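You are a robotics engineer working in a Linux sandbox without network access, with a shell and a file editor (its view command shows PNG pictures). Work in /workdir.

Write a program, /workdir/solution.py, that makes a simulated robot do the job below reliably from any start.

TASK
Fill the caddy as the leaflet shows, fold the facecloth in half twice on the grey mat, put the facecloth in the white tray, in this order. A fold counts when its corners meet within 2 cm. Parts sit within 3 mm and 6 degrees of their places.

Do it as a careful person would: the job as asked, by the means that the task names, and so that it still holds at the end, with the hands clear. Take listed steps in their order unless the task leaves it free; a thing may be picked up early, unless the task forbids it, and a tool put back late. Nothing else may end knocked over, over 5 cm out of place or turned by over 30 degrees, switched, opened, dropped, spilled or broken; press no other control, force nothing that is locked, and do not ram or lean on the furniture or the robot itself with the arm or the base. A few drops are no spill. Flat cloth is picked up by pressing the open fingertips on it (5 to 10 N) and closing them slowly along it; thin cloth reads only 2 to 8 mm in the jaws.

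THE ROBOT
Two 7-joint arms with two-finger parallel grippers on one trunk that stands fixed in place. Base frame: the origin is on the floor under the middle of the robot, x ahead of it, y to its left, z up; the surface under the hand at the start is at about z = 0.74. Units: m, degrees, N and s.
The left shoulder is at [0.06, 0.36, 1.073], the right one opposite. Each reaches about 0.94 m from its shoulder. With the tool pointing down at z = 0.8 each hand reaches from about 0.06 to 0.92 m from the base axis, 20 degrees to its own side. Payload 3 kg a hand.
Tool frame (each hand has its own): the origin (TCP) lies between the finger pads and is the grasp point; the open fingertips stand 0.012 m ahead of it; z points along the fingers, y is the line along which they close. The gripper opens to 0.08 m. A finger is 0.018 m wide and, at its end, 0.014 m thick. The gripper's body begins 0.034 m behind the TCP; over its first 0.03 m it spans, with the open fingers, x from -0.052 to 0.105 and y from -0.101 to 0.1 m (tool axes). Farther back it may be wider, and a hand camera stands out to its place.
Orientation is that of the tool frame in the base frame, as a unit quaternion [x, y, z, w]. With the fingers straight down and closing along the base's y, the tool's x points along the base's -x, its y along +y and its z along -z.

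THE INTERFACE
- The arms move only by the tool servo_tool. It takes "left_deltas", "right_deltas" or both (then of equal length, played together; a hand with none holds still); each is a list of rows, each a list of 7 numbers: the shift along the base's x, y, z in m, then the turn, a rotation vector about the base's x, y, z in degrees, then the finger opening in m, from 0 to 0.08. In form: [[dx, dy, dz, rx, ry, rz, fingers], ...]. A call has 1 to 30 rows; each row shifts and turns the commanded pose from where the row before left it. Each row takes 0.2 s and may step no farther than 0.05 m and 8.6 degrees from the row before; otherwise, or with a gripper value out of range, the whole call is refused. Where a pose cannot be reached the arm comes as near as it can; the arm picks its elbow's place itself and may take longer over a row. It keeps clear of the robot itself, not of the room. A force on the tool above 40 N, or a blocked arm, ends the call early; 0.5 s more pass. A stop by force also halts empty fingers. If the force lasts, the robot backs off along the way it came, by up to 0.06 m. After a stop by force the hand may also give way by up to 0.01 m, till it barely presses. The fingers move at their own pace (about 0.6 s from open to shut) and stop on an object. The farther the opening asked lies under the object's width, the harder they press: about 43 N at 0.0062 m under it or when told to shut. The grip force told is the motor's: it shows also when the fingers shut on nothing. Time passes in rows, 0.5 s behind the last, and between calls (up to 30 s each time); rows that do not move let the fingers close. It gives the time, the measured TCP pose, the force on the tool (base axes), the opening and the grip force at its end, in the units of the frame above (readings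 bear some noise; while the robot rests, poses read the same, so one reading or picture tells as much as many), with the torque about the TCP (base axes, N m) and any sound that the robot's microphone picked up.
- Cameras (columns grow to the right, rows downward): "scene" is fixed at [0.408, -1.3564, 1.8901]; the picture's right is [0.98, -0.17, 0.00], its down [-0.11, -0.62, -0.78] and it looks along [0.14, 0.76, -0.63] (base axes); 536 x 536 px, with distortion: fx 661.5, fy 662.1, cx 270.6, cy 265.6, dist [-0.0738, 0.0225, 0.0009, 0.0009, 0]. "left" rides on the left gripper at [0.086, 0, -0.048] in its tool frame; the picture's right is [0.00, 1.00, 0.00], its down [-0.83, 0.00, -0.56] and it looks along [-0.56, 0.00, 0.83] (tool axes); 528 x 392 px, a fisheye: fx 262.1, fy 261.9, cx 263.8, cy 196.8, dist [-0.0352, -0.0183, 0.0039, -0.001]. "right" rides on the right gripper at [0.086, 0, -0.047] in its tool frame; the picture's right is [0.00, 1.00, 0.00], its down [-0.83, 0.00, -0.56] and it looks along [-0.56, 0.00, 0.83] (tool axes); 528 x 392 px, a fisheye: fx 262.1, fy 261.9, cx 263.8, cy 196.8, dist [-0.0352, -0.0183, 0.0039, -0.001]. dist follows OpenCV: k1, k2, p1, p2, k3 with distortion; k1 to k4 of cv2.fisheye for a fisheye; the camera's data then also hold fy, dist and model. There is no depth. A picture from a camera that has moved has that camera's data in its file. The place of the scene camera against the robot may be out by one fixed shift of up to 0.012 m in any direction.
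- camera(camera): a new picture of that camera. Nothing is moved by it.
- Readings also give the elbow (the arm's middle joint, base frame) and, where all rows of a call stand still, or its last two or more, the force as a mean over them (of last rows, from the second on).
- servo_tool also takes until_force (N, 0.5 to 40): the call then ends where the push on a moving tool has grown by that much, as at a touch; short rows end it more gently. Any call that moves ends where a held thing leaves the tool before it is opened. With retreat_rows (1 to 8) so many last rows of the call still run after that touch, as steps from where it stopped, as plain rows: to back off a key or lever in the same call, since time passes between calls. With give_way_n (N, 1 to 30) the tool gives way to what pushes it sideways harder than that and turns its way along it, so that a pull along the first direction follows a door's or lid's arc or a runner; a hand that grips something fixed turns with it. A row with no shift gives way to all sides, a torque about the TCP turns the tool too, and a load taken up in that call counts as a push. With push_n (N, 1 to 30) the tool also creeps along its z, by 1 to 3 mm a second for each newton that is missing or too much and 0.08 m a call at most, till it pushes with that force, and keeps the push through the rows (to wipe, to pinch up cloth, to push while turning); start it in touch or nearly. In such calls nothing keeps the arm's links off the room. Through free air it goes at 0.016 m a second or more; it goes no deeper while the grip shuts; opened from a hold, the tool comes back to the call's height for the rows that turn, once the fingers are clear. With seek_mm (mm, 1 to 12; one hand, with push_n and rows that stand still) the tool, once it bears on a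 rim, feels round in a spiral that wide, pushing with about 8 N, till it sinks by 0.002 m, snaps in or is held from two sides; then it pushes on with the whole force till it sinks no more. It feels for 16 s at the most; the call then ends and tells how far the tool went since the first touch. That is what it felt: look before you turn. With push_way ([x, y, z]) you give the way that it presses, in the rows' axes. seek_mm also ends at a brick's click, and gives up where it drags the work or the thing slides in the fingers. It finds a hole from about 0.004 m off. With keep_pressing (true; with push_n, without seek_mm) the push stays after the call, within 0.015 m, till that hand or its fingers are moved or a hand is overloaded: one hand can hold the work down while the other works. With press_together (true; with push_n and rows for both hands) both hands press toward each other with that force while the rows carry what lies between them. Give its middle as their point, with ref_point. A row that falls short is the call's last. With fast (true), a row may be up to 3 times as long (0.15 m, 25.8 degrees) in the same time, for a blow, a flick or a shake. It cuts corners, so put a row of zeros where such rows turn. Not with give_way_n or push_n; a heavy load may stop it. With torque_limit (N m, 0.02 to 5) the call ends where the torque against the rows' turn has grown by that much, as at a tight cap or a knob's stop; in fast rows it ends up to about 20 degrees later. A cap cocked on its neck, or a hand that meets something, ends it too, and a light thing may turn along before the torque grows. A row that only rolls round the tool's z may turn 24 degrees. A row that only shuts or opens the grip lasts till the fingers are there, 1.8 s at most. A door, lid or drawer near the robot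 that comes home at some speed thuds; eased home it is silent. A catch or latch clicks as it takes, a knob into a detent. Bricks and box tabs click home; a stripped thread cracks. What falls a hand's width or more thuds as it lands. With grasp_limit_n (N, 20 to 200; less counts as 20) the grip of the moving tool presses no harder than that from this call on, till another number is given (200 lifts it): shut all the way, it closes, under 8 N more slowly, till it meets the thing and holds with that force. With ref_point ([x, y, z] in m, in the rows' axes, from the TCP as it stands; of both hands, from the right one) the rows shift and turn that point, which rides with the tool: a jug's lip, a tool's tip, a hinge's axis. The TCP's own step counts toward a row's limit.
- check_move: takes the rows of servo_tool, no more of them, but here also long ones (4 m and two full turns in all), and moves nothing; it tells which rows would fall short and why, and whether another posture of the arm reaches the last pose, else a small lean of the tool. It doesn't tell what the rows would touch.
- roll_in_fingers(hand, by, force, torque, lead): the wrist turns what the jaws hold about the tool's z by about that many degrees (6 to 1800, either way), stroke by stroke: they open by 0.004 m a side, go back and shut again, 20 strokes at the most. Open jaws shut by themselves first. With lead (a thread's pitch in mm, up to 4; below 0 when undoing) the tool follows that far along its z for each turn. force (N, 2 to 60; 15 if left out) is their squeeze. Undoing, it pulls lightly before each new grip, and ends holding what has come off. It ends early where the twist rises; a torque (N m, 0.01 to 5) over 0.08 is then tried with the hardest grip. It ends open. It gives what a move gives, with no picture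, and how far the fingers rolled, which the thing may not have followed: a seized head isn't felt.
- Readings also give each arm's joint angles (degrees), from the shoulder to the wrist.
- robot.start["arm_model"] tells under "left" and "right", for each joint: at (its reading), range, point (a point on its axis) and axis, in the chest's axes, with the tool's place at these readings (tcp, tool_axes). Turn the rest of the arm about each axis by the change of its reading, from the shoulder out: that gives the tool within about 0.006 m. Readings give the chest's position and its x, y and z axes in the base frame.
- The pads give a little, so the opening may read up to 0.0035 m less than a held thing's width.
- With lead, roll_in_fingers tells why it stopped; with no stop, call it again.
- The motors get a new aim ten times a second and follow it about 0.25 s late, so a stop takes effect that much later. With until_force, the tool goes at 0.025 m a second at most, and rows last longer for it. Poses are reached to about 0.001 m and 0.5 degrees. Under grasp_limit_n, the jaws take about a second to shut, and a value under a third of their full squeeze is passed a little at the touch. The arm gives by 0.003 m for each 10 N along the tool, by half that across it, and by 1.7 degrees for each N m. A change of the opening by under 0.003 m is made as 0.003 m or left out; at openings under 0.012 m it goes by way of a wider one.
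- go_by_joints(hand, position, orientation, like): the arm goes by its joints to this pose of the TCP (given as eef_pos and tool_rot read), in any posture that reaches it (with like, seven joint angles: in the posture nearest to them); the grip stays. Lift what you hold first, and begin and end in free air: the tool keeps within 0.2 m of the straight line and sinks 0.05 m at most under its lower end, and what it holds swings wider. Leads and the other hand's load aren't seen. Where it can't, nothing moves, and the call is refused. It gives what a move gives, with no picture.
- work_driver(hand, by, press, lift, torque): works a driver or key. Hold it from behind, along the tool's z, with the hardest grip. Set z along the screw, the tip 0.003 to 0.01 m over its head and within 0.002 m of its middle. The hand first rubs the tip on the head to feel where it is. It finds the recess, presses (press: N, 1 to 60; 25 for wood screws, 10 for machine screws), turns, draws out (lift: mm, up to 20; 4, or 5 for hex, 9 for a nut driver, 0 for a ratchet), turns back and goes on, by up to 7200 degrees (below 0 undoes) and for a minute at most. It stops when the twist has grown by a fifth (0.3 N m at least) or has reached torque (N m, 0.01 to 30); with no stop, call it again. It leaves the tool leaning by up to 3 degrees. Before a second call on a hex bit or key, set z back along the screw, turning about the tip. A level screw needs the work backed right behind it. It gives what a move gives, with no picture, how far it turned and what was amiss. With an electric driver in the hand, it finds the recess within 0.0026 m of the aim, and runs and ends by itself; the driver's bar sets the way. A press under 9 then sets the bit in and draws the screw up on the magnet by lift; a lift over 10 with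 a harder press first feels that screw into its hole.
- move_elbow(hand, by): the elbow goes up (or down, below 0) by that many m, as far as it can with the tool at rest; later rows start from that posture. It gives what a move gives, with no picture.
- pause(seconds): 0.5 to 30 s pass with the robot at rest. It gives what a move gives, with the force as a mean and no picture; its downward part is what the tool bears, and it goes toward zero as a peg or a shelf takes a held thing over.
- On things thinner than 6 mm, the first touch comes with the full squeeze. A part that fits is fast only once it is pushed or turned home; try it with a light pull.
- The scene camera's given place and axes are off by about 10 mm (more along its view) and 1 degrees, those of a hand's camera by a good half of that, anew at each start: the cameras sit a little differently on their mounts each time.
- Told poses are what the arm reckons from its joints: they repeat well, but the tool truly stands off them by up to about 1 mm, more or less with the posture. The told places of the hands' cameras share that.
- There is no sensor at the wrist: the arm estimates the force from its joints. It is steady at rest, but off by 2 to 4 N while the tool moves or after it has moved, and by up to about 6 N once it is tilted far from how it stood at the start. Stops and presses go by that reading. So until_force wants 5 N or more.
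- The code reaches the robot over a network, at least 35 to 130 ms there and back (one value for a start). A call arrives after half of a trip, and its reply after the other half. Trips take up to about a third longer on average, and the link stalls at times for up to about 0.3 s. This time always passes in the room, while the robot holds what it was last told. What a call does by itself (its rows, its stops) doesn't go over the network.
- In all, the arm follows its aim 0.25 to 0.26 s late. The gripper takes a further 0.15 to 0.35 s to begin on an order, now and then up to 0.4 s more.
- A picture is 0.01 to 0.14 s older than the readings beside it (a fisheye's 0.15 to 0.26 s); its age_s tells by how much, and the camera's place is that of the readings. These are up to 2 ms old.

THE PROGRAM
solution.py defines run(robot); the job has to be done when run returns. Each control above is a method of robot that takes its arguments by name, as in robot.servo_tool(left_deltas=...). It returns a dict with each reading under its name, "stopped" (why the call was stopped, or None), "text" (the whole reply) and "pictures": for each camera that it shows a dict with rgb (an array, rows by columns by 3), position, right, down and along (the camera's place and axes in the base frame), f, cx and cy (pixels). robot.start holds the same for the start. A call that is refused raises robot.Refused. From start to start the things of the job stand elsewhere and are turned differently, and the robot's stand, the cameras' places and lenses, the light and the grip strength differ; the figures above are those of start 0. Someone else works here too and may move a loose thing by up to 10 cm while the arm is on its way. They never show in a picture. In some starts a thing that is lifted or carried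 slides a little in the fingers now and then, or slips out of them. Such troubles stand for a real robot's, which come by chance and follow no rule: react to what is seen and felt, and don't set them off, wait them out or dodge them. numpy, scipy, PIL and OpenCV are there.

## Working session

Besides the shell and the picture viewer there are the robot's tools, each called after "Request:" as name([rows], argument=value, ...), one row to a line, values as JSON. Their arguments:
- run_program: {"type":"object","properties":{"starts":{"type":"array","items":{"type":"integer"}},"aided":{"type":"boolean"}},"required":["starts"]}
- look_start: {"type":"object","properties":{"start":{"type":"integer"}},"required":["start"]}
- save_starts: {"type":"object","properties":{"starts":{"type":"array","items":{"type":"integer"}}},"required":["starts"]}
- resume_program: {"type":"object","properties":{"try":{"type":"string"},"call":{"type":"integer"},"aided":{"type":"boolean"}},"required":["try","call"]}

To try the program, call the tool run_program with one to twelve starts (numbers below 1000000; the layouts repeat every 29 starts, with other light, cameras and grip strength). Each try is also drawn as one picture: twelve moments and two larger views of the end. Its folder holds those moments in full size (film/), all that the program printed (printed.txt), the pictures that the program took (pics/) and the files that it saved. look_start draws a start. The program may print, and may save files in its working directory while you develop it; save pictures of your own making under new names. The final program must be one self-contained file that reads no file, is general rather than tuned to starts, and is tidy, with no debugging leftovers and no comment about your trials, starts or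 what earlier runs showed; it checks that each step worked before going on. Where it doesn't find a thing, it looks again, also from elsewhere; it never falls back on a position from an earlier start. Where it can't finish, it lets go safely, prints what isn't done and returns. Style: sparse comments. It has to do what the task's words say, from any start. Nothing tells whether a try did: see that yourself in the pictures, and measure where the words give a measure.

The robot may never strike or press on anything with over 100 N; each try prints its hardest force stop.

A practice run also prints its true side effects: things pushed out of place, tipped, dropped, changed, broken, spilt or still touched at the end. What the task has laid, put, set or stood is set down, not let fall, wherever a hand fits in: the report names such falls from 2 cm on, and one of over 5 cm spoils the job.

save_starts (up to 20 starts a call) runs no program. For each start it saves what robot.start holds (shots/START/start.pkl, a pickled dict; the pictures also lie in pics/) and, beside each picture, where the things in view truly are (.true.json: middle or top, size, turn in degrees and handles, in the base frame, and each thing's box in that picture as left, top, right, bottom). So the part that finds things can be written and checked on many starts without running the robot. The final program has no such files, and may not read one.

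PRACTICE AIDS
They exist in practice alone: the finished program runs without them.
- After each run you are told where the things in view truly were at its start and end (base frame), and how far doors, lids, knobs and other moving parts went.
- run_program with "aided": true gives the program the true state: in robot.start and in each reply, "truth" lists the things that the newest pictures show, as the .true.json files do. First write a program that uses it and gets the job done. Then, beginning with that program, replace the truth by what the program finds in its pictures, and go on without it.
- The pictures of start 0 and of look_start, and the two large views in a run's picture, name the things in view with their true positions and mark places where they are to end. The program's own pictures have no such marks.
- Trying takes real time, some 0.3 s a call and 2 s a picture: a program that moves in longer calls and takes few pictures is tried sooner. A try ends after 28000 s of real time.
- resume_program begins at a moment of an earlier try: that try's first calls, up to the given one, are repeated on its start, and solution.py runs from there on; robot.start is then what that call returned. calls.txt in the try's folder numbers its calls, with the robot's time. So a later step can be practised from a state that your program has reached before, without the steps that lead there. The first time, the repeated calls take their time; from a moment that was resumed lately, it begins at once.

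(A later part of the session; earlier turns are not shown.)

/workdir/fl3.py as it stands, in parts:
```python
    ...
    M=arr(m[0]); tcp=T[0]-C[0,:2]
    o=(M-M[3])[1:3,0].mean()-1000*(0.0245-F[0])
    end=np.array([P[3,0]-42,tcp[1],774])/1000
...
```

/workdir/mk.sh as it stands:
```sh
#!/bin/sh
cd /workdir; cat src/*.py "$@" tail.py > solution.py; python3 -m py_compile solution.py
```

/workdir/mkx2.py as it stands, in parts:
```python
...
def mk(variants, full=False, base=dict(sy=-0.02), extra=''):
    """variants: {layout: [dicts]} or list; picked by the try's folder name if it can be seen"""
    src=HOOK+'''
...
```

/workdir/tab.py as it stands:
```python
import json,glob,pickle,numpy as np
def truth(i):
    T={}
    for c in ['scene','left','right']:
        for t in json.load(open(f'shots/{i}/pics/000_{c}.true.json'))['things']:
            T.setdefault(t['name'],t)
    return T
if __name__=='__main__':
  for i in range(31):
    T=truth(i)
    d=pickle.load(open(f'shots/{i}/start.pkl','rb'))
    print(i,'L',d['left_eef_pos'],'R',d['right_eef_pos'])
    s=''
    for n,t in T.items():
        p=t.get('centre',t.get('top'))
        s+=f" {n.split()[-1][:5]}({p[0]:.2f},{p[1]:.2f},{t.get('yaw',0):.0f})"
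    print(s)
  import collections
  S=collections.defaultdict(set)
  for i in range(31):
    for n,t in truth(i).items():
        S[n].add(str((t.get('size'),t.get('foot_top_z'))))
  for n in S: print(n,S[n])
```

Request:
run_program(starts=[3001,413,409,425,411,415,422,3007,3010,423,431,3008], aided=true)

```text
start 3001: the program ran to its end; ended at 232 s after 97 calls; force stops 0; side effects: none; picture: runs/105_start3001/film.png
truly, at the start (base frame, m): manicure caddy middle [0.82, 0.175, 0.752], turned -93.0 degrees; hand mist bottle middle [0.655, 0.064, 0.783], turned -158.0 degrees; cotton pad jar middle [0.716, 0.367, 0.765], turned -76.0 degrees; buffer block middle [0.652, 0.151, 0.782], turned -165.0 degrees; hand balm tub middle [0.641, 0.231, 0.766], turned -68.0 degrees; finger bowl middle [0.56, 0.382, 0.757], turned -40.0 degrees; cuticle oil dropper middle [0.583, 0.189, 0.775], turned -34.0 degrees; scrubbing brush middle [0.574, 0.106, 0.752], turned -91.0 degrees; wooden jar lid middle [0.655, -0.453, 0.753], turned -117.0 degrees; facecloth middle [0.706, -0.186, 0.743], its own corners [[0.537, -0.055, 0.743], [0.584, -0.352, 0.743], [0.865, -0.313, 0.743], [0.818, -0.016, 0.744]], 100% lying open; grey mat top [0.695, -0.16, 0.74], turned -90.0 degrees; tray top [0.832, -0.497, 0.744], turned -96.0 degrees
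truly, at the end (base frame, m): manicure caddy middle [0.82, 0.175, 0.752], turned -93.0 degrees; hand mist bottle middle [0.655, 0.064, 0.783], turned -158.0 degrees; cotton pad jar middle [0.716, 0.367, 0.765], turned -76.0 degrees; buffer block middle [0.652, 0.151, 0.782], turned -165.0 degrees; hand balm tub middle [0.641, 0.231, 0.766], turned -68.0 degrees; finger bowl middle [0.56, 0.382, 0.757], turned -40.0 degrees; cuticle oil dropper middle [0.583, 0.189, 0.775], turned -34.0 degrees; scrubbing brush middle [0.574, 0.106, 0.752], turned -91.0 degrees; wooden jar lid middle [0.655, -0.453, 0.753], turned -117.0 degrees; facecloth middle [0.837, -0.494, 0.757], its own corners [[0.753, -0.551, 0.753], [0.746, -0.546, 0.761], [0.758, -0.547, 0.765], [0.761, -0.544, 0.747]], 28% lying open; grey mat top [0.695, -0.16, 0.74], turned -90.0 degrees; tray top [0.832, -0.497, 0.744], turned -96.0 degrees; white tray middle [0.832, -0.497, 0.755], turned -96.0 degrees

start 413: the program ran to its end; ended at 228 s after 97 calls; force stops 0; side effects: none; picture: runs/105_start413/film.png
truly, at the start (base frame, m): manicure caddy middle [0.803, 0.163, 0.752], turned 81.0 degrees; hand mist bottle middle [0.731, 0.386, 0.783], turned -117.0 degrees; cotton pad jar middle [0.666, 0.211, 0.765], turned 91.0 degrees; buffer block middle [0.659, 0.341, 0.782], turned -15.0 degrees; hand balm tub middle [0.634, 0.101, 0.766], turned 119.0 degrees; finger bowl middle [0.569, 0.308, 0.757], turned 112.0 degrees; cuticle oil dropper middle [0.639, 0.275, 0.775], turned -141.0 degrees; scrubbing brush middle [0.569, 0.164, 0.752], turned -78.0 degrees; wooden jar lid middle [0.664, -0.465, 0.753], turned 122.0 degrees; facecloth middle [0.719, -0.202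, 0.743], its own corners [[0.572, -0.046, 0.743], [0.573, -0.347, 0.743], [0.856, -0.352, 0.743], [0.856, -0.051, 0.744]], 100% lying open; grey mat top [0.695, -0.16, 0.74], turned -90.0 degrees; tray top [0.84, -0.488, 0.744], turned -106.0 degrees
truly, at the end (base frame, m): manicure caddy middle [0.803, 0.163, 0.752], turned 81.0 degrees; hand mist bottle middle [0.731, 0.386, 0.783], turned -117.0 degrees; cotton pad jar middle [0.666, 0.211, 0.765], turned 91.0 degrees; buffer block middle [0.659, 0.341, 0.782], turned -15.0 degrees; hand balm tub middle [0.634, 0.101, 0.766], turned 119.0 degrees; finger bowl middle [0.569, 0.308, 0.757], turned 112.0 degrees; cuticle oil dropper middle [0.639, 0.275, 0.775], turned -141.0 degrees; scrubbing brush middle [0.569, 0.164, 0.752], turned -78.0 degrees; wooden jar lid middle [0.664, -0.465, 0.753], turned 122.0 degrees; facecloth middle [0.839, -0.491, 0.756], its own corners [[0.739, -0.528, 0.753], [0.744, -0.519, 0.761], [0.757, -0.523, 0.765], [0.751, -0.526, 0.747]], 28% lying open; grey mat top [0.695, -0.16, 0.74], turned -90.0 degrees; tray top [0.84, -0.488, 0.744], turned -106.0 degrees; white tray middle [0.84, -0.488, 0.755], turned -106.0 degrees

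start 409: the program ran to its end; ended at 239 s after 97 calls; force stops 0; side effects: none; picture: runs/105_start409/film.png
truly, at the start (base frame, m): manicure caddy middle [0.776, 0.211, 0.752], turned -96.0 degrees; hand mist bottle middle [0.568, 0.383, 0.783], turned 156.0 degrees; cotton pad jar middle [0.571, 0.227, 0.765], turned 38.0 degrees; buffer block middle [0.747, 0.382, 0.782], turned 96.0 degrees; hand balm tub middle [0.645, 0.261, 0.766], turned 168.0 degrees; finger bowl middle [0.561, 0.314, 0.757], turned -100.0 degrees; cuticle oil dropper middle [0.657, 0.135, 0.775], turned 173.0 degrees; scrubbing brush middle [0.562, 0.109, 0.752], turned -53.0 degrees; wooden jar lid middle [0.581, -0.396, 0.753], turned -5.0 degrees; facecloth middle [0.739, -0.105, 0.743], its own corners [[0.591, 0.05, 0.743], [0.594, -0.252, 0.743], [0.878, -0.254, 0.743], [0.874, 0.047, 0.744]], 100% lying open; grey mat top [0.695, -0.11, 0.74], turned -90.0 degrees; tray top [0.822, -0.437, 0.744], turned -79.0 degrees; white tray middle [0.822, -0.437, 0.755], turned -79.0 degrees
truly, at the end (base frame, m): manicure caddy middle [0.776, 0.211, 0.752], turned -96.0 degrees; hand mist bottle middle [0.568, 0.383, 0.783], turned 156.0 degrees; cotton pad jar middle [0.571, 0.227, 0.765], turned 38.0 degrees; buffer block middle [0.747, 0.382, 0.782], turned 96.0 degrees; hand balm tub middle [0.645, 0.261, 0.766], turned 168.0 degrees; finger bowl middle [0.561, 0.314, 0.757], turned -100.0 degrees; cuticle oil dropper middle [0.657, 0.135, 0.775], turned 173.0 degrees; scrubbing brush middle [0.562, 0.109, 0.752], turned -53.0 degrees; wooden jar lid middle [0.581, -0.396, 0.753], turned -5.0 degrees; facecloth middle [0.823, -0.439, 0.756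], its own corners [[0.751, -0.518, 0.752], [0.754, -0.509, 0.761], [0.766, -0.506, 0.765], [0.763, -0.512, 0.747]], 28% lying open; grey mat top [0.695, -0.11, 0.74], turned -90.0 degrees; tray top [0.822, -0.437, 0.744], turned -79.0 degrees; white tray middle [0.822, -0.437, 0.755], turned -79.0 degrees

start 425: the program ran to its end; ended at 233 s after 97 calls; force stops 0; side effects: none; picture: runs/105_start425/film.png
truly, at the start (base frame, m): manicure caddy middle [0.801, 0.151, 0.752], turned -94.0 degrees; hand mist bottle middle [0.829, 0.358, 0.783], turned 142.0 degrees; cotton pad jar middle [0.59, 0.208, 0.765], turned -98.0 degrees; buffer block middle [0.675, 0.191, 0.782], turned -67.0 degrees; hand balm tub middle [0.643, 0.285, 0.766], turned -86.0 degrees; finger bowl middle [0.515, 0.296, 0.757], turned 120.0 degrees; cuticle oil dropper middle [0.714, 0.328, 0.775], turned 121.0 degrees; scrubbing brush middle [0.621, 0.051, 0.752], turned -73.0 degrees; wooden jar lid middle [0.615, -0.397, 0.753], turned 50.0 degrees; facecloth middle [0.713, -0.152, 0.743], its own corners [[0.592, 0.024, 0.743], [0.547, -0.273, 0.743], [0.826, -0.321, 0.743], [0.87, -0.023, 0.744]], 100% lying open; grey mat top [0.695, -0.16, 0.74], turned -90.0 degrees; tray top [0.792, -0.474, 0.744], turned -102.0 degrees; white tray middle [0.792, -0.474, 0.755], turned -102.0 degrees
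truly, at the end (base frame, m): manicure caddy middle [0.801, 0.151, 0.752], turned -94.0 degrees; hand mist bottle middle [0.829, 0.358, 0.783], turned 142.0 degrees; cotton pad jar middle [0.59, 0.208, 0.765], turned -98.0 degrees; buffer block middle [0.675, 0.191, 0.782], turned -67.0 degrees; hand balm tub middle [0.643, 0.285, 0.766], turned -86.0 degrees; finger bowl middle [0.515, 0.296, 0.757], turned 120.0 degrees; cuticle oil dropper middle [0.714, 0.328, 0.775], turned 121.0 degrees; scrubbing brush middle [0.618, 0.061, 0.752], turned -79.0 degrees; wooden jar lid middle [0.615, -0.397, 0.753], turned 50.0 degrees; facecloth middle [0.787, -0.473, 0.756], its own corners [[0.691, -0.52, 0.753], [0.694, -0.51, 0.761], [0.707, -0.511, 0.766], [0.704, -0.516, 0.747]], 28% lying open; grey mat top [0.695, -0.16, 0.74], turned -90.0 degrees; tray top [0.792, -0.474, 0.744], turned -102.0 degrees; white tray middle [0.792, -0.474, 0.755], turned -102.0 degrees

start 411: the program ran to its end; ended at 233 s after 98 calls; force stops 0; side effects: none; picture: runs/105_start411/film.png
truly, at the start (base frame, m): manicure caddy middle [0.818, 0.366, 0.752], turned -85.0 degrees; hand mist bottle middle [0.643, 0.298, 0.783], turned 116.0 degrees; cotton pad jar middle [0.635, 0.431, 0.765], turned -77.0 degrees; buffer block middle [0.594, 0.527, 0.782], turned -106.0 degrees; hand balm tub middle [0.557, 0.369, 0.766], turned -144.0 degrees; finger bowl middle [0.58, 0.612, 0.757], turned 117.0 degrees; cuticle oil dropper middle [0.561, 0.285, 0.775], turned 55.0 degrees; scrubbing brush middle [0.808, 0.573, 0.752], turned -81.0 degrees; wooden jar lid middle [0.584, -0.189, 0.753], turned -175.0 degrees; facecloth middle [0.741, 0.045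, 0.743], its own corners [[0.599, 0.205, 0.743], [0.59, -0.096, 0.743], [0.873, -0.11, 0.743], [0.882, 0.191, 0.744]], 100% lying open; grey mat top [0.695, 0.04, 0.74], turned -90.0 degrees; tray top [0.77, -0.32, 0.744], turned -68.0 degrees; white tray middle [0.77, -0.32, 0.755], turned -68.0 degrees
truly, at the end (base frame, m): manicure caddy middle [0.818, 0.366, 0.752], turned -85.0 degrees; hand mist bottle middle [0.643, 0.298, 0.783], turned 116.0 degrees; cotton pad jar middle [0.635, 0.431, 0.765], turned -77.0 degrees; buffer block middle [0.594, 0.527, 0.782], turned -106.0 degrees; hand balm tub middle [0.557, 0.369, 0.766], turned -144.0 degrees; finger bowl middle [0.58, 0.612, 0.757], turned 117.0 degrees; cuticle oil dropper middle [0.561, 0.285, 0.775], turned 55.0 degrees; scrubbing brush middle [0.808, 0.573, 0.752], turned -81.0 degrees; wooden jar lid middle [0.584, -0.189, 0.753], turned -175.0 degrees; facecloth middle [0.774, -0.319, 0.759], its own corners [[0.72, -0.402, 0.752], [0.712, -0.399, 0.76], [0.726, -0.394, 0.765], [0.722, -0.392, 0.747]], 28% lying open; grey mat top [0.695, 0.04, 0.74], turned -90.0 degrees; tray top [0.77, -0.32, 0.744], turned -68.0 degrees; white tray middle [0.77, -0.32, 0.755], turned -68.0 degrees

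start 415: the program ran to its end; ended at 227 s after 97 calls; force stops 0; side effects: none; picture: runs/105_start415/film.png
truly, at the start (base frame, m): manicure caddy middle [0.823, 0.326, 0.752], turned 90.0 degrees; hand mist bottle middle [0.581, 0.398, 0.783], turned 177.0 degrees; cotton pad jar middle [0.674, 0.418, 0.765], turned -111.0 degrees; buffer block middle [0.714, 0.274, 0.782], turned 125.0 degrees; hand balm tub middle [0.787, 0.144, 0.766], turned -58.0 degrees; finger bowl middle [0.676, 0.145, 0.757], turned 105.0 degrees; cuticle oil dropper middle [0.591, 0.186, 0.775], turned -161.0 degrees; scrubbing brush middle [0.592, 0.309, 0.752], turned 111.0 degrees; wooden jar lid middle [0.555, -0.436, 0.753], turned -141.0 degrees; facecloth middle [0.734, -0.079, 0.743], its own corners [[0.598, 0.086, 0.743], [0.578, -0.214, 0.743], [0.861, -0.238, 0.743], [0.88, 0.062, 0.744]], 100% lying open; grey mat top [0.695, -0.06, 0.74], turned -90.0 degrees; tray top [0.739, -0.363, 0.744], turned -74.0 degrees
truly, at the end (base frame, m): manicure caddy middle [0.823, 0.326, 0.752], turned 90.0 degrees; hand mist bottle middle [0.581, 0.398, 0.783], turned 177.0 degrees; cotton pad jar middle [0.674, 0.418, 0.765], turned -111.0 degrees; buffer block middle [0.714, 0.274, 0.782], turned 125.0 degrees; hand balm tub middle [0.787, 0.144, 0.766], turned -58.0 degrees; finger bowl middle [0.676, 0.145, 0.757], turned 105.0 degrees; cuticle oil dropper middle [0.591, 0.186, 0.775], turned -161.0 degrees; scrubbing brush middle [0.592, 0.309, 0.752], turned 111.0 degrees; wooden jar lid middle [0.555, -0.436, 0.753], turned -141.0 degrees; facecloth middle [0.742, -0.362, 0.756], its own corners [[0.674, -0.44, 0.753], [0.67, -0.436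, 0.761], [0.682, -0.432, 0.765], [0.681, -0.433, 0.747]], 27% lying open; grey mat top [0.695, -0.06, 0.74], turned -90.0 degrees; tray top [0.739, -0.363, 0.744], turned -74.0 degrees; white tray middle [0.739, -0.363, 0.755], turned -74.0 degrees

start 422: the program ran to its end; ended at 231 s after 97 calls; force stops 0; side effects: none; picture: runs/105_start422/film.png
truly, at the start (base frame, m): manicure caddy middle [0.752, 0.221, 0.752], turned 92.0 degrees; hand mist bottle middle [0.841, 0.385, 0.783], turned 78.0 degrees; cotton pad jar middle [0.812, 0.491, 0.765], turned -120.0 degrees; buffer block middle [0.749, 0.4, 0.782], turned 4.0 degrees; hand balm tub middle [0.564, 0.354, 0.766], turned 49.0 degrees; finger bowl middle [0.578, 0.503, 0.757], turned -29.0 degrees; cuticle oil dropper middle [0.62, 0.294, 0.775], turned -128.0 degrees; scrubbing brush middle [0.598, 0.151, 0.752], turned 126.0 degrees; wooden jar lid middle [0.593, -0.416, 0.753], turned -78.0 degrees; facecloth middle [0.707, -0.082, 0.743], its own corners [[0.543, 0.056, 0.743], [0.579, -0.243, 0.743], [0.861, -0.215, 0.743], [0.826, 0.083, 0.744]], 100% lying open; grey mat top [0.695, -0.06, 0.74], turned -90.0 degrees; tray top [0.788, -0.383, 0.744], turned -72.0 degrees; white tray middle [0.788, -0.383, 0.755], turned -72.0 degrees
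truly, at the end (base frame, m): manicure caddy middle [0.752, 0.221, 0.752], turned 92.0 degrees; hand mist bottle middle [0.841, 0.385, 0.783], turned 78.0 degrees; cotton pad jar middle [0.812, 0.491, 0.765], turned -120.0 degrees; buffer block middle [0.749, 0.4, 0.782], turned 4.0 degrees; hand balm tub middle [0.564, 0.354, 0.766], turned 49.0 degrees; finger bowl middle [0.578, 0.503, 0.757], turned -29.0 degrees; cuticle oil dropper middle [0.62, 0.294, 0.775], turned -128.0 degrees; scrubbing brush middle [0.598, 0.151, 0.752], turned 126.0 degrees; wooden jar lid middle [0.593, -0.416, 0.753], turned -78.0 degrees; facecloth middle [0.789, -0.384, 0.756], its own corners [[0.729, -0.467, 0.753], [0.727, -0.461, 0.761], [0.741, -0.458, 0.766], [0.73, -0.461, 0.747]], 27% lying open; grey mat top [0.695, -0.06, 0.74], turned -90.0 degrees; tray top [0.788, -0.383, 0.744], turned -72.0 degrees; white tray middle [0.788, -0.383, 0.755], turned -72.0 degrees

start 3007: the program ran to its end; ended at 233 s after 97 calls; force stops 0; side effects: none; picture: runs/105_start3007/film.png
truly, at the start (base frame, m): manicure caddy middle [0.846, 0.371, 0.752], turned 89.0 degrees; hand mist bottle middle [0.745, 0.457, 0.783], turned -81.0 degrees; cotton pad jar middle [0.789, 0.578, 0.765], turned 2.0 degrees; buffer block middle [0.651, 0.233, 0.782], turned -4.0 degrees; hand balm tub middle [0.715, 0.239, 0.766], turned -69.0 degrees; finger bowl middle [0.62, 0.525, 0.757], turned 3.0 degrees; cuticle oil dropper middle [0.676, 0.429, 0.775], turned 143.0 degrees; scrubbing brush middle [0.673, 0.369, 0.752], turned 167.0 degrees; wooden jar lid middle [0.614, -0.297, 0.753], turned -117.0 degrees; facecloth middle [0.769, 0.021, 0.743],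 its own corners [[0.63, 0.184, 0.743], [0.615, -0.117, 0.743], [0.898, -0.136, 0.743], [0.913, 0.164, 0.744]], 100% lying open; grey mat top [0.745, 0.04, 0.74], turned -90.0 degrees; tray top [0.787, -0.31, 0.744], turned -93.0 degrees
truly, at the end (base frame, m): manicure caddy middle [0.846, 0.371, 0.752], turned 89.0 degrees; hand mist bottle middle [0.745, 0.457, 0.783], turned -81.0 degrees; cotton pad jar middle [0.789, 0.578, 0.765], turned 2.0 degrees; buffer block middle [0.651, 0.233, 0.782], turned -4.0 degrees; hand balm tub middle [0.715, 0.239, 0.766], turned -69.0 degrees; finger bowl middle [0.62, 0.525, 0.757], turned 3.0 degrees; cuticle oil dropper middle [0.676, 0.429, 0.775], turned 143.0 degrees; scrubbing brush middle [0.673, 0.369, 0.752], turned 167.0 degrees; wooden jar lid middle [0.614, -0.297, 0.753], turned -117.0 degrees; facecloth middle [0.785, -0.312, 0.756], its own corners [[0.699, -0.371, 0.753], [0.699, -0.366, 0.761], [0.711, -0.365, 0.765], [0.709, -0.368, 0.747]], 28% lying open; grey mat top [0.745, 0.04, 0.74], turned -90.0 degrees; tray top [0.787, -0.31, 0.744], turned -93.0 degrees; white tray middle [0.787, -0.31, 0.755], turned -93.0 degrees

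start 3010: the program ran to its end; ended at 224 s after 97 calls; force stops 0; side effects: none; picture: runs/105_start3010/film.png
truly, at the start (base frame, m): manicure caddy middle [0.792, 0.383, 0.752], turned -93.0 degrees; hand mist bottle middle [0.63, 0.521, 0.783], turned 171.0 degrees; cotton pad jar middle [0.652, 0.334, 0.765], turned -125.0 degrees; buffer block middle [0.659, 0.246, 0.782], turned -154.0 degrees; hand balm tub middle [0.665, 0.435, 0.766], turned 70.0 degrees; finger bowl middle [0.722, 0.555, 0.757], turned -92.0 degrees; cuticle oil dropper middle [0.56, 0.239, 0.775], turned 11.0 degrees; scrubbing brush middle [0.565, 0.346, 0.752], turned 65.0 degrees; wooden jar lid middle [0.611, -0.345, 0.753], turned -136.0 degrees; facecloth middle [0.733, 0.01, 0.743], its own corners [[0.574, 0.154, 0.743], [0.599, -0.146, 0.743], [0.882, -0.129, 0.743], [0.857, 0.171, 0.744]], 100% lying open; grey mat top [0.695, 0.04, 0.74], turned -90.0 degrees; tray top [0.809, -0.289, 0.744], turned -118.0 degrees
truly, at the end (base frame, m): manicure caddy middle [0.792, 0.383, 0.752], turned -93.0 degrees; hand mist bottle middle [0.63, 0.521, 0.783], turned 171.0 degrees; cotton pad jar middle [0.652, 0.334, 0.765], turned -125.0 degrees; buffer block middle [0.659, 0.246, 0.782], turned -154.0 degrees; hand balm tub middle [0.665, 0.435, 0.766], turned 70.0 degrees; finger bowl middle [0.722, 0.555, 0.757], turned -92.0 degrees; cuticle oil dropper middle [0.56, 0.239, 0.775], turned 11.0 degrees; scrubbing brush middle [0.565, 0.346, 0.752], turned 65.0 degrees; wooden jar lid middle [0.611, -0.345, 0.753], turned -136.0 degrees; facecloth middle [0.804, -0.289, 0.756], its own corners [[0.705, -0.314, 0.753], [0.701, -0.301, 0.761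], [0.715, -0.307, 0.765], [0.715, -0.31, 0.747]], 29% lying open; grey mat top [0.695, 0.04, 0.74], turned -90.0 degrees; tray top [0.809, -0.289, 0.744], turned -118.0 degrees; white tray middle [0.809, -0.289, 0.755], turned -118.0 degrees

start 423: the program ran to its end; ended at 226 s after 98 calls; force stops 0; side effects: none; picture: runs/105_start423/film.png
truly, at the start (base frame, m): manicure caddy middle [0.835, 0.34, 0.752], turned -87.0 degrees; hand mist bottle middle [0.665, 0.371, 0.783], turned -71.0 degrees; cotton pad jar middle [0.675, 0.274, 0.765], turned -107.0 degrees; buffer block middle [0.804, 0.542, 0.782], turned 50.0 degrees; hand balm tub middle [0.689, 0.184, 0.766], turned -1.0 degrees; finger bowl middle [0.66, 0.518, 0.757], turned 9.0 degrees; cuticle oil dropper middle [0.766, 0.18, 0.775], turned -162.0 degrees; scrubbing brush middle [0.608, 0.403, 0.752], turned 86.0 degrees; wooden jar lid middle [0.663, -0.336, 0.753], turned -51.0 degrees; facecloth middle [0.773, -0.036, 0.743], its own corners [[0.626, 0.12, 0.743], [0.626, -0.181, 0.743], [0.91, -0.187, 0.743], [0.91, 0.114, 0.744]], 100% lying open; grey mat top [0.745, -0.01, 0.74], turned -90.0 degrees; tray top [0.857, -0.311, 0.744], turned -95.0 degrees; white tray middle [0.857, -0.311, 0.755], turned -95.0 degrees
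truly, at the end (base frame, m): manicure caddy middle [0.835, 0.34, 0.752], turned -87.0 degrees; hand mist bottle middle [0.665, 0.371, 0.783], turned -71.0 degrees; cotton pad jar middle [0.675, 0.274, 0.765], turned -107.0 degrees; buffer block middle [0.804, 0.542, 0.782], turned 50.0 degrees; hand balm tub middle [0.689, 0.184, 0.766], turned -1.0 degrees; finger bowl middle [0.66, 0.518, 0.757], turned 9.0 degrees; cuticle oil dropper middle [0.766, 0.18, 0.775], turned -162.0 degrees; scrubbing brush middle [0.608, 0.403, 0.752], turned 86.0 degrees; wooden jar lid middle [0.663, -0.336, 0.753], turned -51.0 degrees; facecloth middle [0.855, -0.312, 0.756], its own corners [[0.768, -0.368, 0.752], [0.763, -0.357, 0.761], [0.775, -0.357, 0.765], [0.781, -0.363, 0.747]], 29% lying open; grey mat top [0.745, -0.01, 0.74], turned -90.0 degrees; tray top [0.857, -0.311, 0.744], turned -95.0 degrees; white tray middle [0.857, -0.311, 0.755], turned -95.0 degrees

start 431: the program ran to its end; ended at 235 s after 97 calls; force stops 0; side effects: none; picture: runs/105_start431/film.png
truly, at the start (base frame, m): manicure caddy middle [0.776, 0.332, 0.752], turned -97.0 degrees; hand mist bottle middle [0.64, 0.391, 0.783], turned 154.0 degrees; cotton pad jar middle [0.832, 0.083, 0.765], turned 73.0 degrees; buffer block middle [0.632, 0.154, 0.782], turned 178.0 degrees; hand balm tub middle [0.56, 0.09, 0.766], turned -67.0 degrees; finger bowl middle [0.567, 0.406, 0.757], turned 118.0 degrees; cuticle oil dropper middle [0.582, 0.29, 0.775], turned 141.0 degrees; scrubbing brush middle [0.586, 0.219, 0.752], turned -179.0 degrees; wooden jar lid middle [0.539, -0.348, 0.753], turned -177.0 degrees; facecloth middle [0.675, -0.118, 0.743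], its own corners [[0.522, 0.032, 0.743], [0.535, -0.269, 0.743], [0.819, -0.262, 0.743], [0.805, 0.038, 0.744]], 100% lying open; grey mat top [0.695, -0.11, 0.74], turned -90.0 degrees; tray top [0.731, -0.43, 0.744], turned -77.0 degrees; white tray middle [0.731, -0.43, 0.755], turned -77.0 degrees
truly, at the end (base frame, m): manicure caddy middle [0.776, 0.332, 0.752], turned -97.0 degrees; hand mist bottle middle [0.64, 0.391, 0.783], turned 154.0 degrees; cotton pad jar middle [0.832, 0.083, 0.765], turned 73.0 degrees; buffer block middle [0.632, 0.154, 0.782], turned 178.0 degrees; hand balm tub middle [0.56, 0.09, 0.766], turned -67.0 degrees; finger bowl middle [0.567, 0.406, 0.757], turned 118.0 degrees; cuticle oil dropper middle [0.582, 0.29, 0.775], turned 141.0 degrees; scrubbing brush middle [0.586, 0.219, 0.752], turned -179.0 degrees; wooden jar lid middle [0.539, -0.348, 0.753], turned -177.0 degrees; facecloth middle [0.727, -0.433, 0.756], its own corners [[0.66, -0.514, 0.753], [0.656, -0.504, 0.76], [0.667, -0.5, 0.766], [0.667, -0.507, 0.747]], 27% lying open; grey mat top [0.695, -0.11, 0.74], turned -90.0 degrees; tray top [0.731, -0.43, 0.744], turned -77.0 degrees; white tray middle [0.731, -0.43, 0.755], turned -77.0 degrees

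start 3008: the program ran to its end; ended at 235 s after 99 calls; force stops 0; side effects: none; picture: runs/105_start3008/film.png
truly, at the start (base frame, m): manicure caddy middle [0.806, 0.32, 0.752], turned -99.0 degrees; hand mist bottle middle [0.563, 0.36, 0.783], turned 103.0 degrees; cotton pad jar middle [0.687, 0.5, 0.765], turned -40.0 degrees; buffer block middle [0.649, 0.417, 0.782], turned -33.0 degrees; hand balm tub middle [0.652, 0.201, 0.766], turned 165.0 degrees; finger bowl middle [0.56, 0.437, 0.757], turned 159.0 degrees; cuticle oil dropper middle [0.667, 0.256, 0.775], turned 149.0 degrees; scrubbing brush middle [0.666, 0.36, 0.752], turned 4.0 degrees; wooden jar lid middle [0.56, -0.293, 0.753], turned 117.0 degrees; facecloth middle [0.706, 0.012, 0.743], its own corners [[0.557, 0.166, 0.743], [0.561, -0.135, 0.743], [0.845, -0.137, 0.743], [0.841, 0.164, 0.744]], 100% lying open; grey mat top [0.695, -0.01, 0.74], turned -90.0 degrees; tray top [0.741, -0.296, 0.744], turned -89.0 degrees; white tray middle [0.741, -0.296, 0.755], turned -89.0 degrees
truly, at the end (base frame, m): manicure caddy middle [0.806, 0.32, 0.752], turned -99.0 degrees; hand mist bottle middle [0.563, 0.36, 0.783], turned 103.0 degrees; cotton pad jar middle [0.687, 0.5, 0.765], turned -40.0 degrees; buffer block middle [0.649, 0.417, 0.782], turned -33.0 degrees; hand balm tub middle [0.652, 0.201, 0.766], turned 165.0 degrees; finger bowl middle [0.56, 0.437, 0.757], turned 159.0 degrees; cuticle oil dropper middle [0.667, 0.256, 0.775], turned 149.0 degrees; scrubbing brush middle [0.666, 0.36, 0.752], turned 4.0 degrees; wooden jar lid middle [0.56, -0.293, 0.753], turned 117.0 degrees; facecloth middle [0.744, -0.3, 0.758], its own corners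 [[0.66, -0.356, 0.752], [0.659, -0.351, 0.761], [0.672, -0.354, 0.765], [0.666, -0.347, 0.747]], 27% lying open; grey mat top [0.695, -0.01, 0.74], turned -90.0 degrees; tray top [0.741, -0.296, 0.744], turned -89.0 degrees; white tray middle [0.741, -0.296, 0.755], turned -89.0 degrees
```

```bash
cd /workdir && R=$(ls runs | tail -1 | cut -c1-3); python3 sd.py $R; python3 fl3.py $R | cut -c1-230
```

```text
409  L-12,3 R-5,4 L3,11 R1,4 op5.2 =(-11,3)(-9,6)(-6,-4)M11 t73 =(-10,8)(-8,15)(-5,9)M17 t70 op9.5
    TRAY(4,2) =(-5,12)(4,9)(6,-4)M19 t74
411  L-11,4 R-4,3 L3,11 R0,4 op5.3 =(-11,4)(-8,16)(-6,2)M17 t73 =(-11,5)(-9,17)(-7,7)M19 t72 op9.0
    TRAY(6,6) =(-9,4)(-5,11)(-3,-3)M15 t80
413  L-13,3 R-4,2 L3,13 R0,3 op5.3 =(-12,3)(-9,7)(-6,-5)M12 t74 =(-12,8)(-9,14)(-6,8)M17 t70 op9.7
    TRAY(2,0) =(-6,10)(4,9)(5,-4)M19 t73
415  L-12,4 R-4,3 L4,11 R1,5 op5.3 =(-11,4)(-10,11)(-8,3)M15 t72 =(-11,5)(-11,13)(-9,5)M17 t71 op10.5
    TRAY(6,4) =(-7,7)(-2,11)(1,-1)M13 t72
422  L-12,3 R-3,3 L0,12 R1,3 op5.0 =(-12,2)(-10,5)(-8,-5)M12 t72 =(-11,5)(-10,10)(-10,2)M14 t72 op9.5
    TRAY(5,4) =(-6,2)(0,3)(1,-11)M15 t75
423  L-14,4 R-7,3 L3,13 R1,7 op5.0 =(-13,5)(-7,17)(-5,5)M18 t72 =(-12,5)(-4,17)(-3,9)M18 t73 op9.2
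    TRAY(0,2) =(-7,12)(2,19)(5,7)M19 t76
425  L-12,3 R-4,2 L2,12 R0,5 op4.9 =(-12,2)(-8,8)(-5,-4)M12 t73 =(-13,5)(-8,13)(-4,6)M15 t70 op9.4
    TRAY(-2,4) =(-8,11)(3,11)(6,-1)M18 t73
431  L-12,3 R-5,3 L3,12 R1,5 op4.9 =(-11,2)(-9,9)(-5,-1)M13 t73 =(-10,5)(-8,12)(-5,5)M14 t71 op9.6
    TRAY(-1,1) =(-6,8)(4,11)(7,-1)M16 t72
3001  L-12,3 R-3,2 L3,11 R1,3 op5.0 =(-12,4)(-10,15)(-9,7)M19 t72 =(-11,4)(-9,17)(-8,8)M19 t71 op9.2
    TRAY(8,7) =(-8,7)(-5,14)(-4,2)M15 t75
3007  L-11,5 R-7,5 L4,10 R1,6 op5.1 =(-11,5)(-9,9)(-6,-1)M13 t73 =(-10,7)(-10,12)(-7,6)M16 t70 op9.3
    TRAY(2,1) =(-4,9)(0,10)(3,-2)M13 t72
3008  L-13,4 R-3,2 L3,13 R1,3 op5.0 =(-13,3)(-12,9)(-11,-2)M15 t72 =(-12,5)(-14,11)(-13,3)M18 t72 op9.2
    TRAY(8,0) =(-10,5)(-5,6)(-6,-7)M13 t83
3010  L-13,4 R-7,3 L3,12 R1,6 op5.0 =(-13,4)(-6,15)(-2,5)M17 t73 =(-11,5)(-4,18)(-2,9)M18 t73 op9.2
    TRAY(-3,3) =(-9,7)(1,17)(3,2)M17 t75
-1.0 105_422 L16 mat[0.695, -0.06] y-46 lean 0 yaw 3.0 len 294 295 w 133 143 c0-c3 [ 0 12] c1-c2 [1 3] depth [-16 -19] z [-5 -9] op 5.0 nearerr -0.2 1.5 far 2.7 moved [1 0] [0 0]
1.0 105_409 L3 mat[0.695, -0.11] y-91 lean 0 yaw 1.0 len 297 295 w 134 143 c0-c3 [ 3 11] c1-c2 [1 4] depth [-14 -17] z [-4 -8] op 5.2 nearerr 0.0 0.0 far 1.6 moved [0 0] [0 0]
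1.0 105_413 L7 mat[0.695, -0.16] y-108 lean 0 yaw 1.9 len 298 295 w 134 143 c0-c3 [ 3 13] c1-c2 [0 3] depth [-14 -16] z [-3 -8] op 5.3 nearerr -1.3 1.4 far -1.0 moved [ 0 -1] [0 0]
2.0 105_425 L19 mat[0.695, -0.16] y-106 lean 0 yaw 1.6 len 298 296 w 135 143 c0-c3 [ 2 12] c1-c2 [0 5] depth [-17 -19] z [-4 -8] op 4.9 nearerr 0.9 1.6 far 1.1 moved [0 0] [0 0]
2.5 105_3008 L21 mat[0.695, -0.01] y-34 lean 0 yaw 0.4 len 292 290 w 132 143 c0-c3 [ 3 13] c1-c2 [1 3] depth [-16 -18] z [-4 -8] op 5.0 nearerr 0.5 -2.6 far 2.2 moved [-1  0] [0 0]
3.0 105_3007 L20 mat[0.745, 0.04] y-27 lean 5 yaw 0.3 len 291 288 w 132 142 c0-c3 [ 4 10] c1-c2 [1 6] depth [-12 -16] z [4 0] op 5.1 nearerr 0.4 -2.1 far 1.1 moved [-10   1] [-10   0]
4.0 105_431 L25 mat[0.695, -0.11] y-92 lean 0 yaw 1.1 len 297 295 w 135 143 c0-c3 [ 3 12] c1-c2 [1 5] depth [-16 -19] z [-5 -9] op 4.9 nearerr 0.9 -0.7 far 1.1 moved [-1 -1] [0 0]
6.0 105_415 L9 mat[0.695, -0.06] y-46 lean 0 yaw 2.0 len 297 294 w 133 143 c0-c3 [ 4 11] c1-c2 [1 5] depth [-18 -21] z [-4 -7] op 5.3 nearerr 1.0 2.6 far 1.6 moved [-1  0] [0 0]
8.5 105_411 L5 mat[0.695, 0.04] y-29 lean 0 yaw 0.1 len 291 288 w 131 143 c0-c3 [ 3 11] c1-c2 [0 4] depth [-14 -17] z [-2 -5] op 5.3 nearerr -0.1 -2.9 far 0.7 moved [-2  0] [-2  0]
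10.0 105_3010 L23 mat[0.695, 0.04] y-28 lean 0 yaw 0.1 len 291 289 w 133 143 c0-c3 [ 3 12] c1-c2 [1 6] depth [-14 -17] z [7 1] op 5.0 nearerr -1.4 -5.6 far 0.6 moved [-5  1] [-5  0]
10.5 105_423 L17 mat[0.745, -0.01] y-78 lean 0 yaw 0.6 len 290 288 w 132 143 c0-c3 [ 3 13] c1-c2 [1 7] depth [-12 -15] z [7 1] op 5.0 nearerr -0.3 -4.2 far 0.8 moved [-3 -2] [-4 -2]
11.0 105_3001 L14 mat[0.695, -0.16] y-105 lean 0 yaw 1.5 len 298 296 w 133 143 c0-c3 [ 3 11] c1-c2 [1 3] depth [-19 -21] z [-2 -7] op 5.0 nearerr 2.4 5.1 far 2.0 moved [-3  0] [-3 -1]
```

```bash
cd /workdir && python3 -c "
from mkx2 import mk
mk({},base=dict(stop=3,step=0.02,slack=0,flap=0.0215,short=0.006,ga=-0.002,quit=1,n=6))"; sed -i "s/o=(M-M\[3\])\[1:3,0\].mean()-1000\*(0.0245-F\[0\])/o=(M-M[3])[1:3,0].mean()/" fl3.py; grep -A12 "%% clamp 1" runs/105_start3007/out.txt | cut -c1-170
```

```text
134.9 %% clamp 1 [[282, 54, 2], [-12, 49, 4], [-16, 40, 0], [278, 44, -4]] 5.1 37.2 -0.5 16
140.2 @@ top [[825, 27, 749], [531, 22, 751], [527, 13, 747], [821, 17, 743]] [673.7, -25.0, 861.9] 5.1
145.1 @@ down [[825, 27, 749], [531, 22, 751], [527, 13, 747], [821, 17, 743]] [793.8, -23.2, 774.9] 5.1
145.1 @@ end [[825, 27, 749], [531, 22, 751], [527, 13, 747], [821, 17, 743]] [793.8, -23.2, 774.9] 5.1
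146.9 @@ open [[825, 27, 749], [531, 22, 751], [527, 13, 747], [821, 17, 743]] [793.8, -23.2, 775.2] 34.8
148.5 @@ away [[825, 27, 749], [531, 22, 751], [527, 13, 747], [821, 17, 743]] [825.7, -23.4, 813.7] 35.1
152.4   pic 17 call 65 outline 
152.4 outline 2 [[667.1, 23.8], [678.8, -119.1], [836.3, -113.5], [821.4, 29.2]] [156.  143.4] 3.624
152.4 ## 2 [[815, 28], [819, 27], [809, 23], [811, 17]] top 0.773 0.27
155.0   pic 18 call 67 into_tray 
155.0 off 176.376 [158.1  -2.1]
163.5   call 71 press r [0.7526, -0.0453, 0.7676] F[-0.9, -1.7, 7.7] op0.0696 g0.0 
170.1   call 72 drag r [0.724, -0.0442, 0.7671] F[4.7, 0.1, 7.3] op0.0693 g0.0 
```

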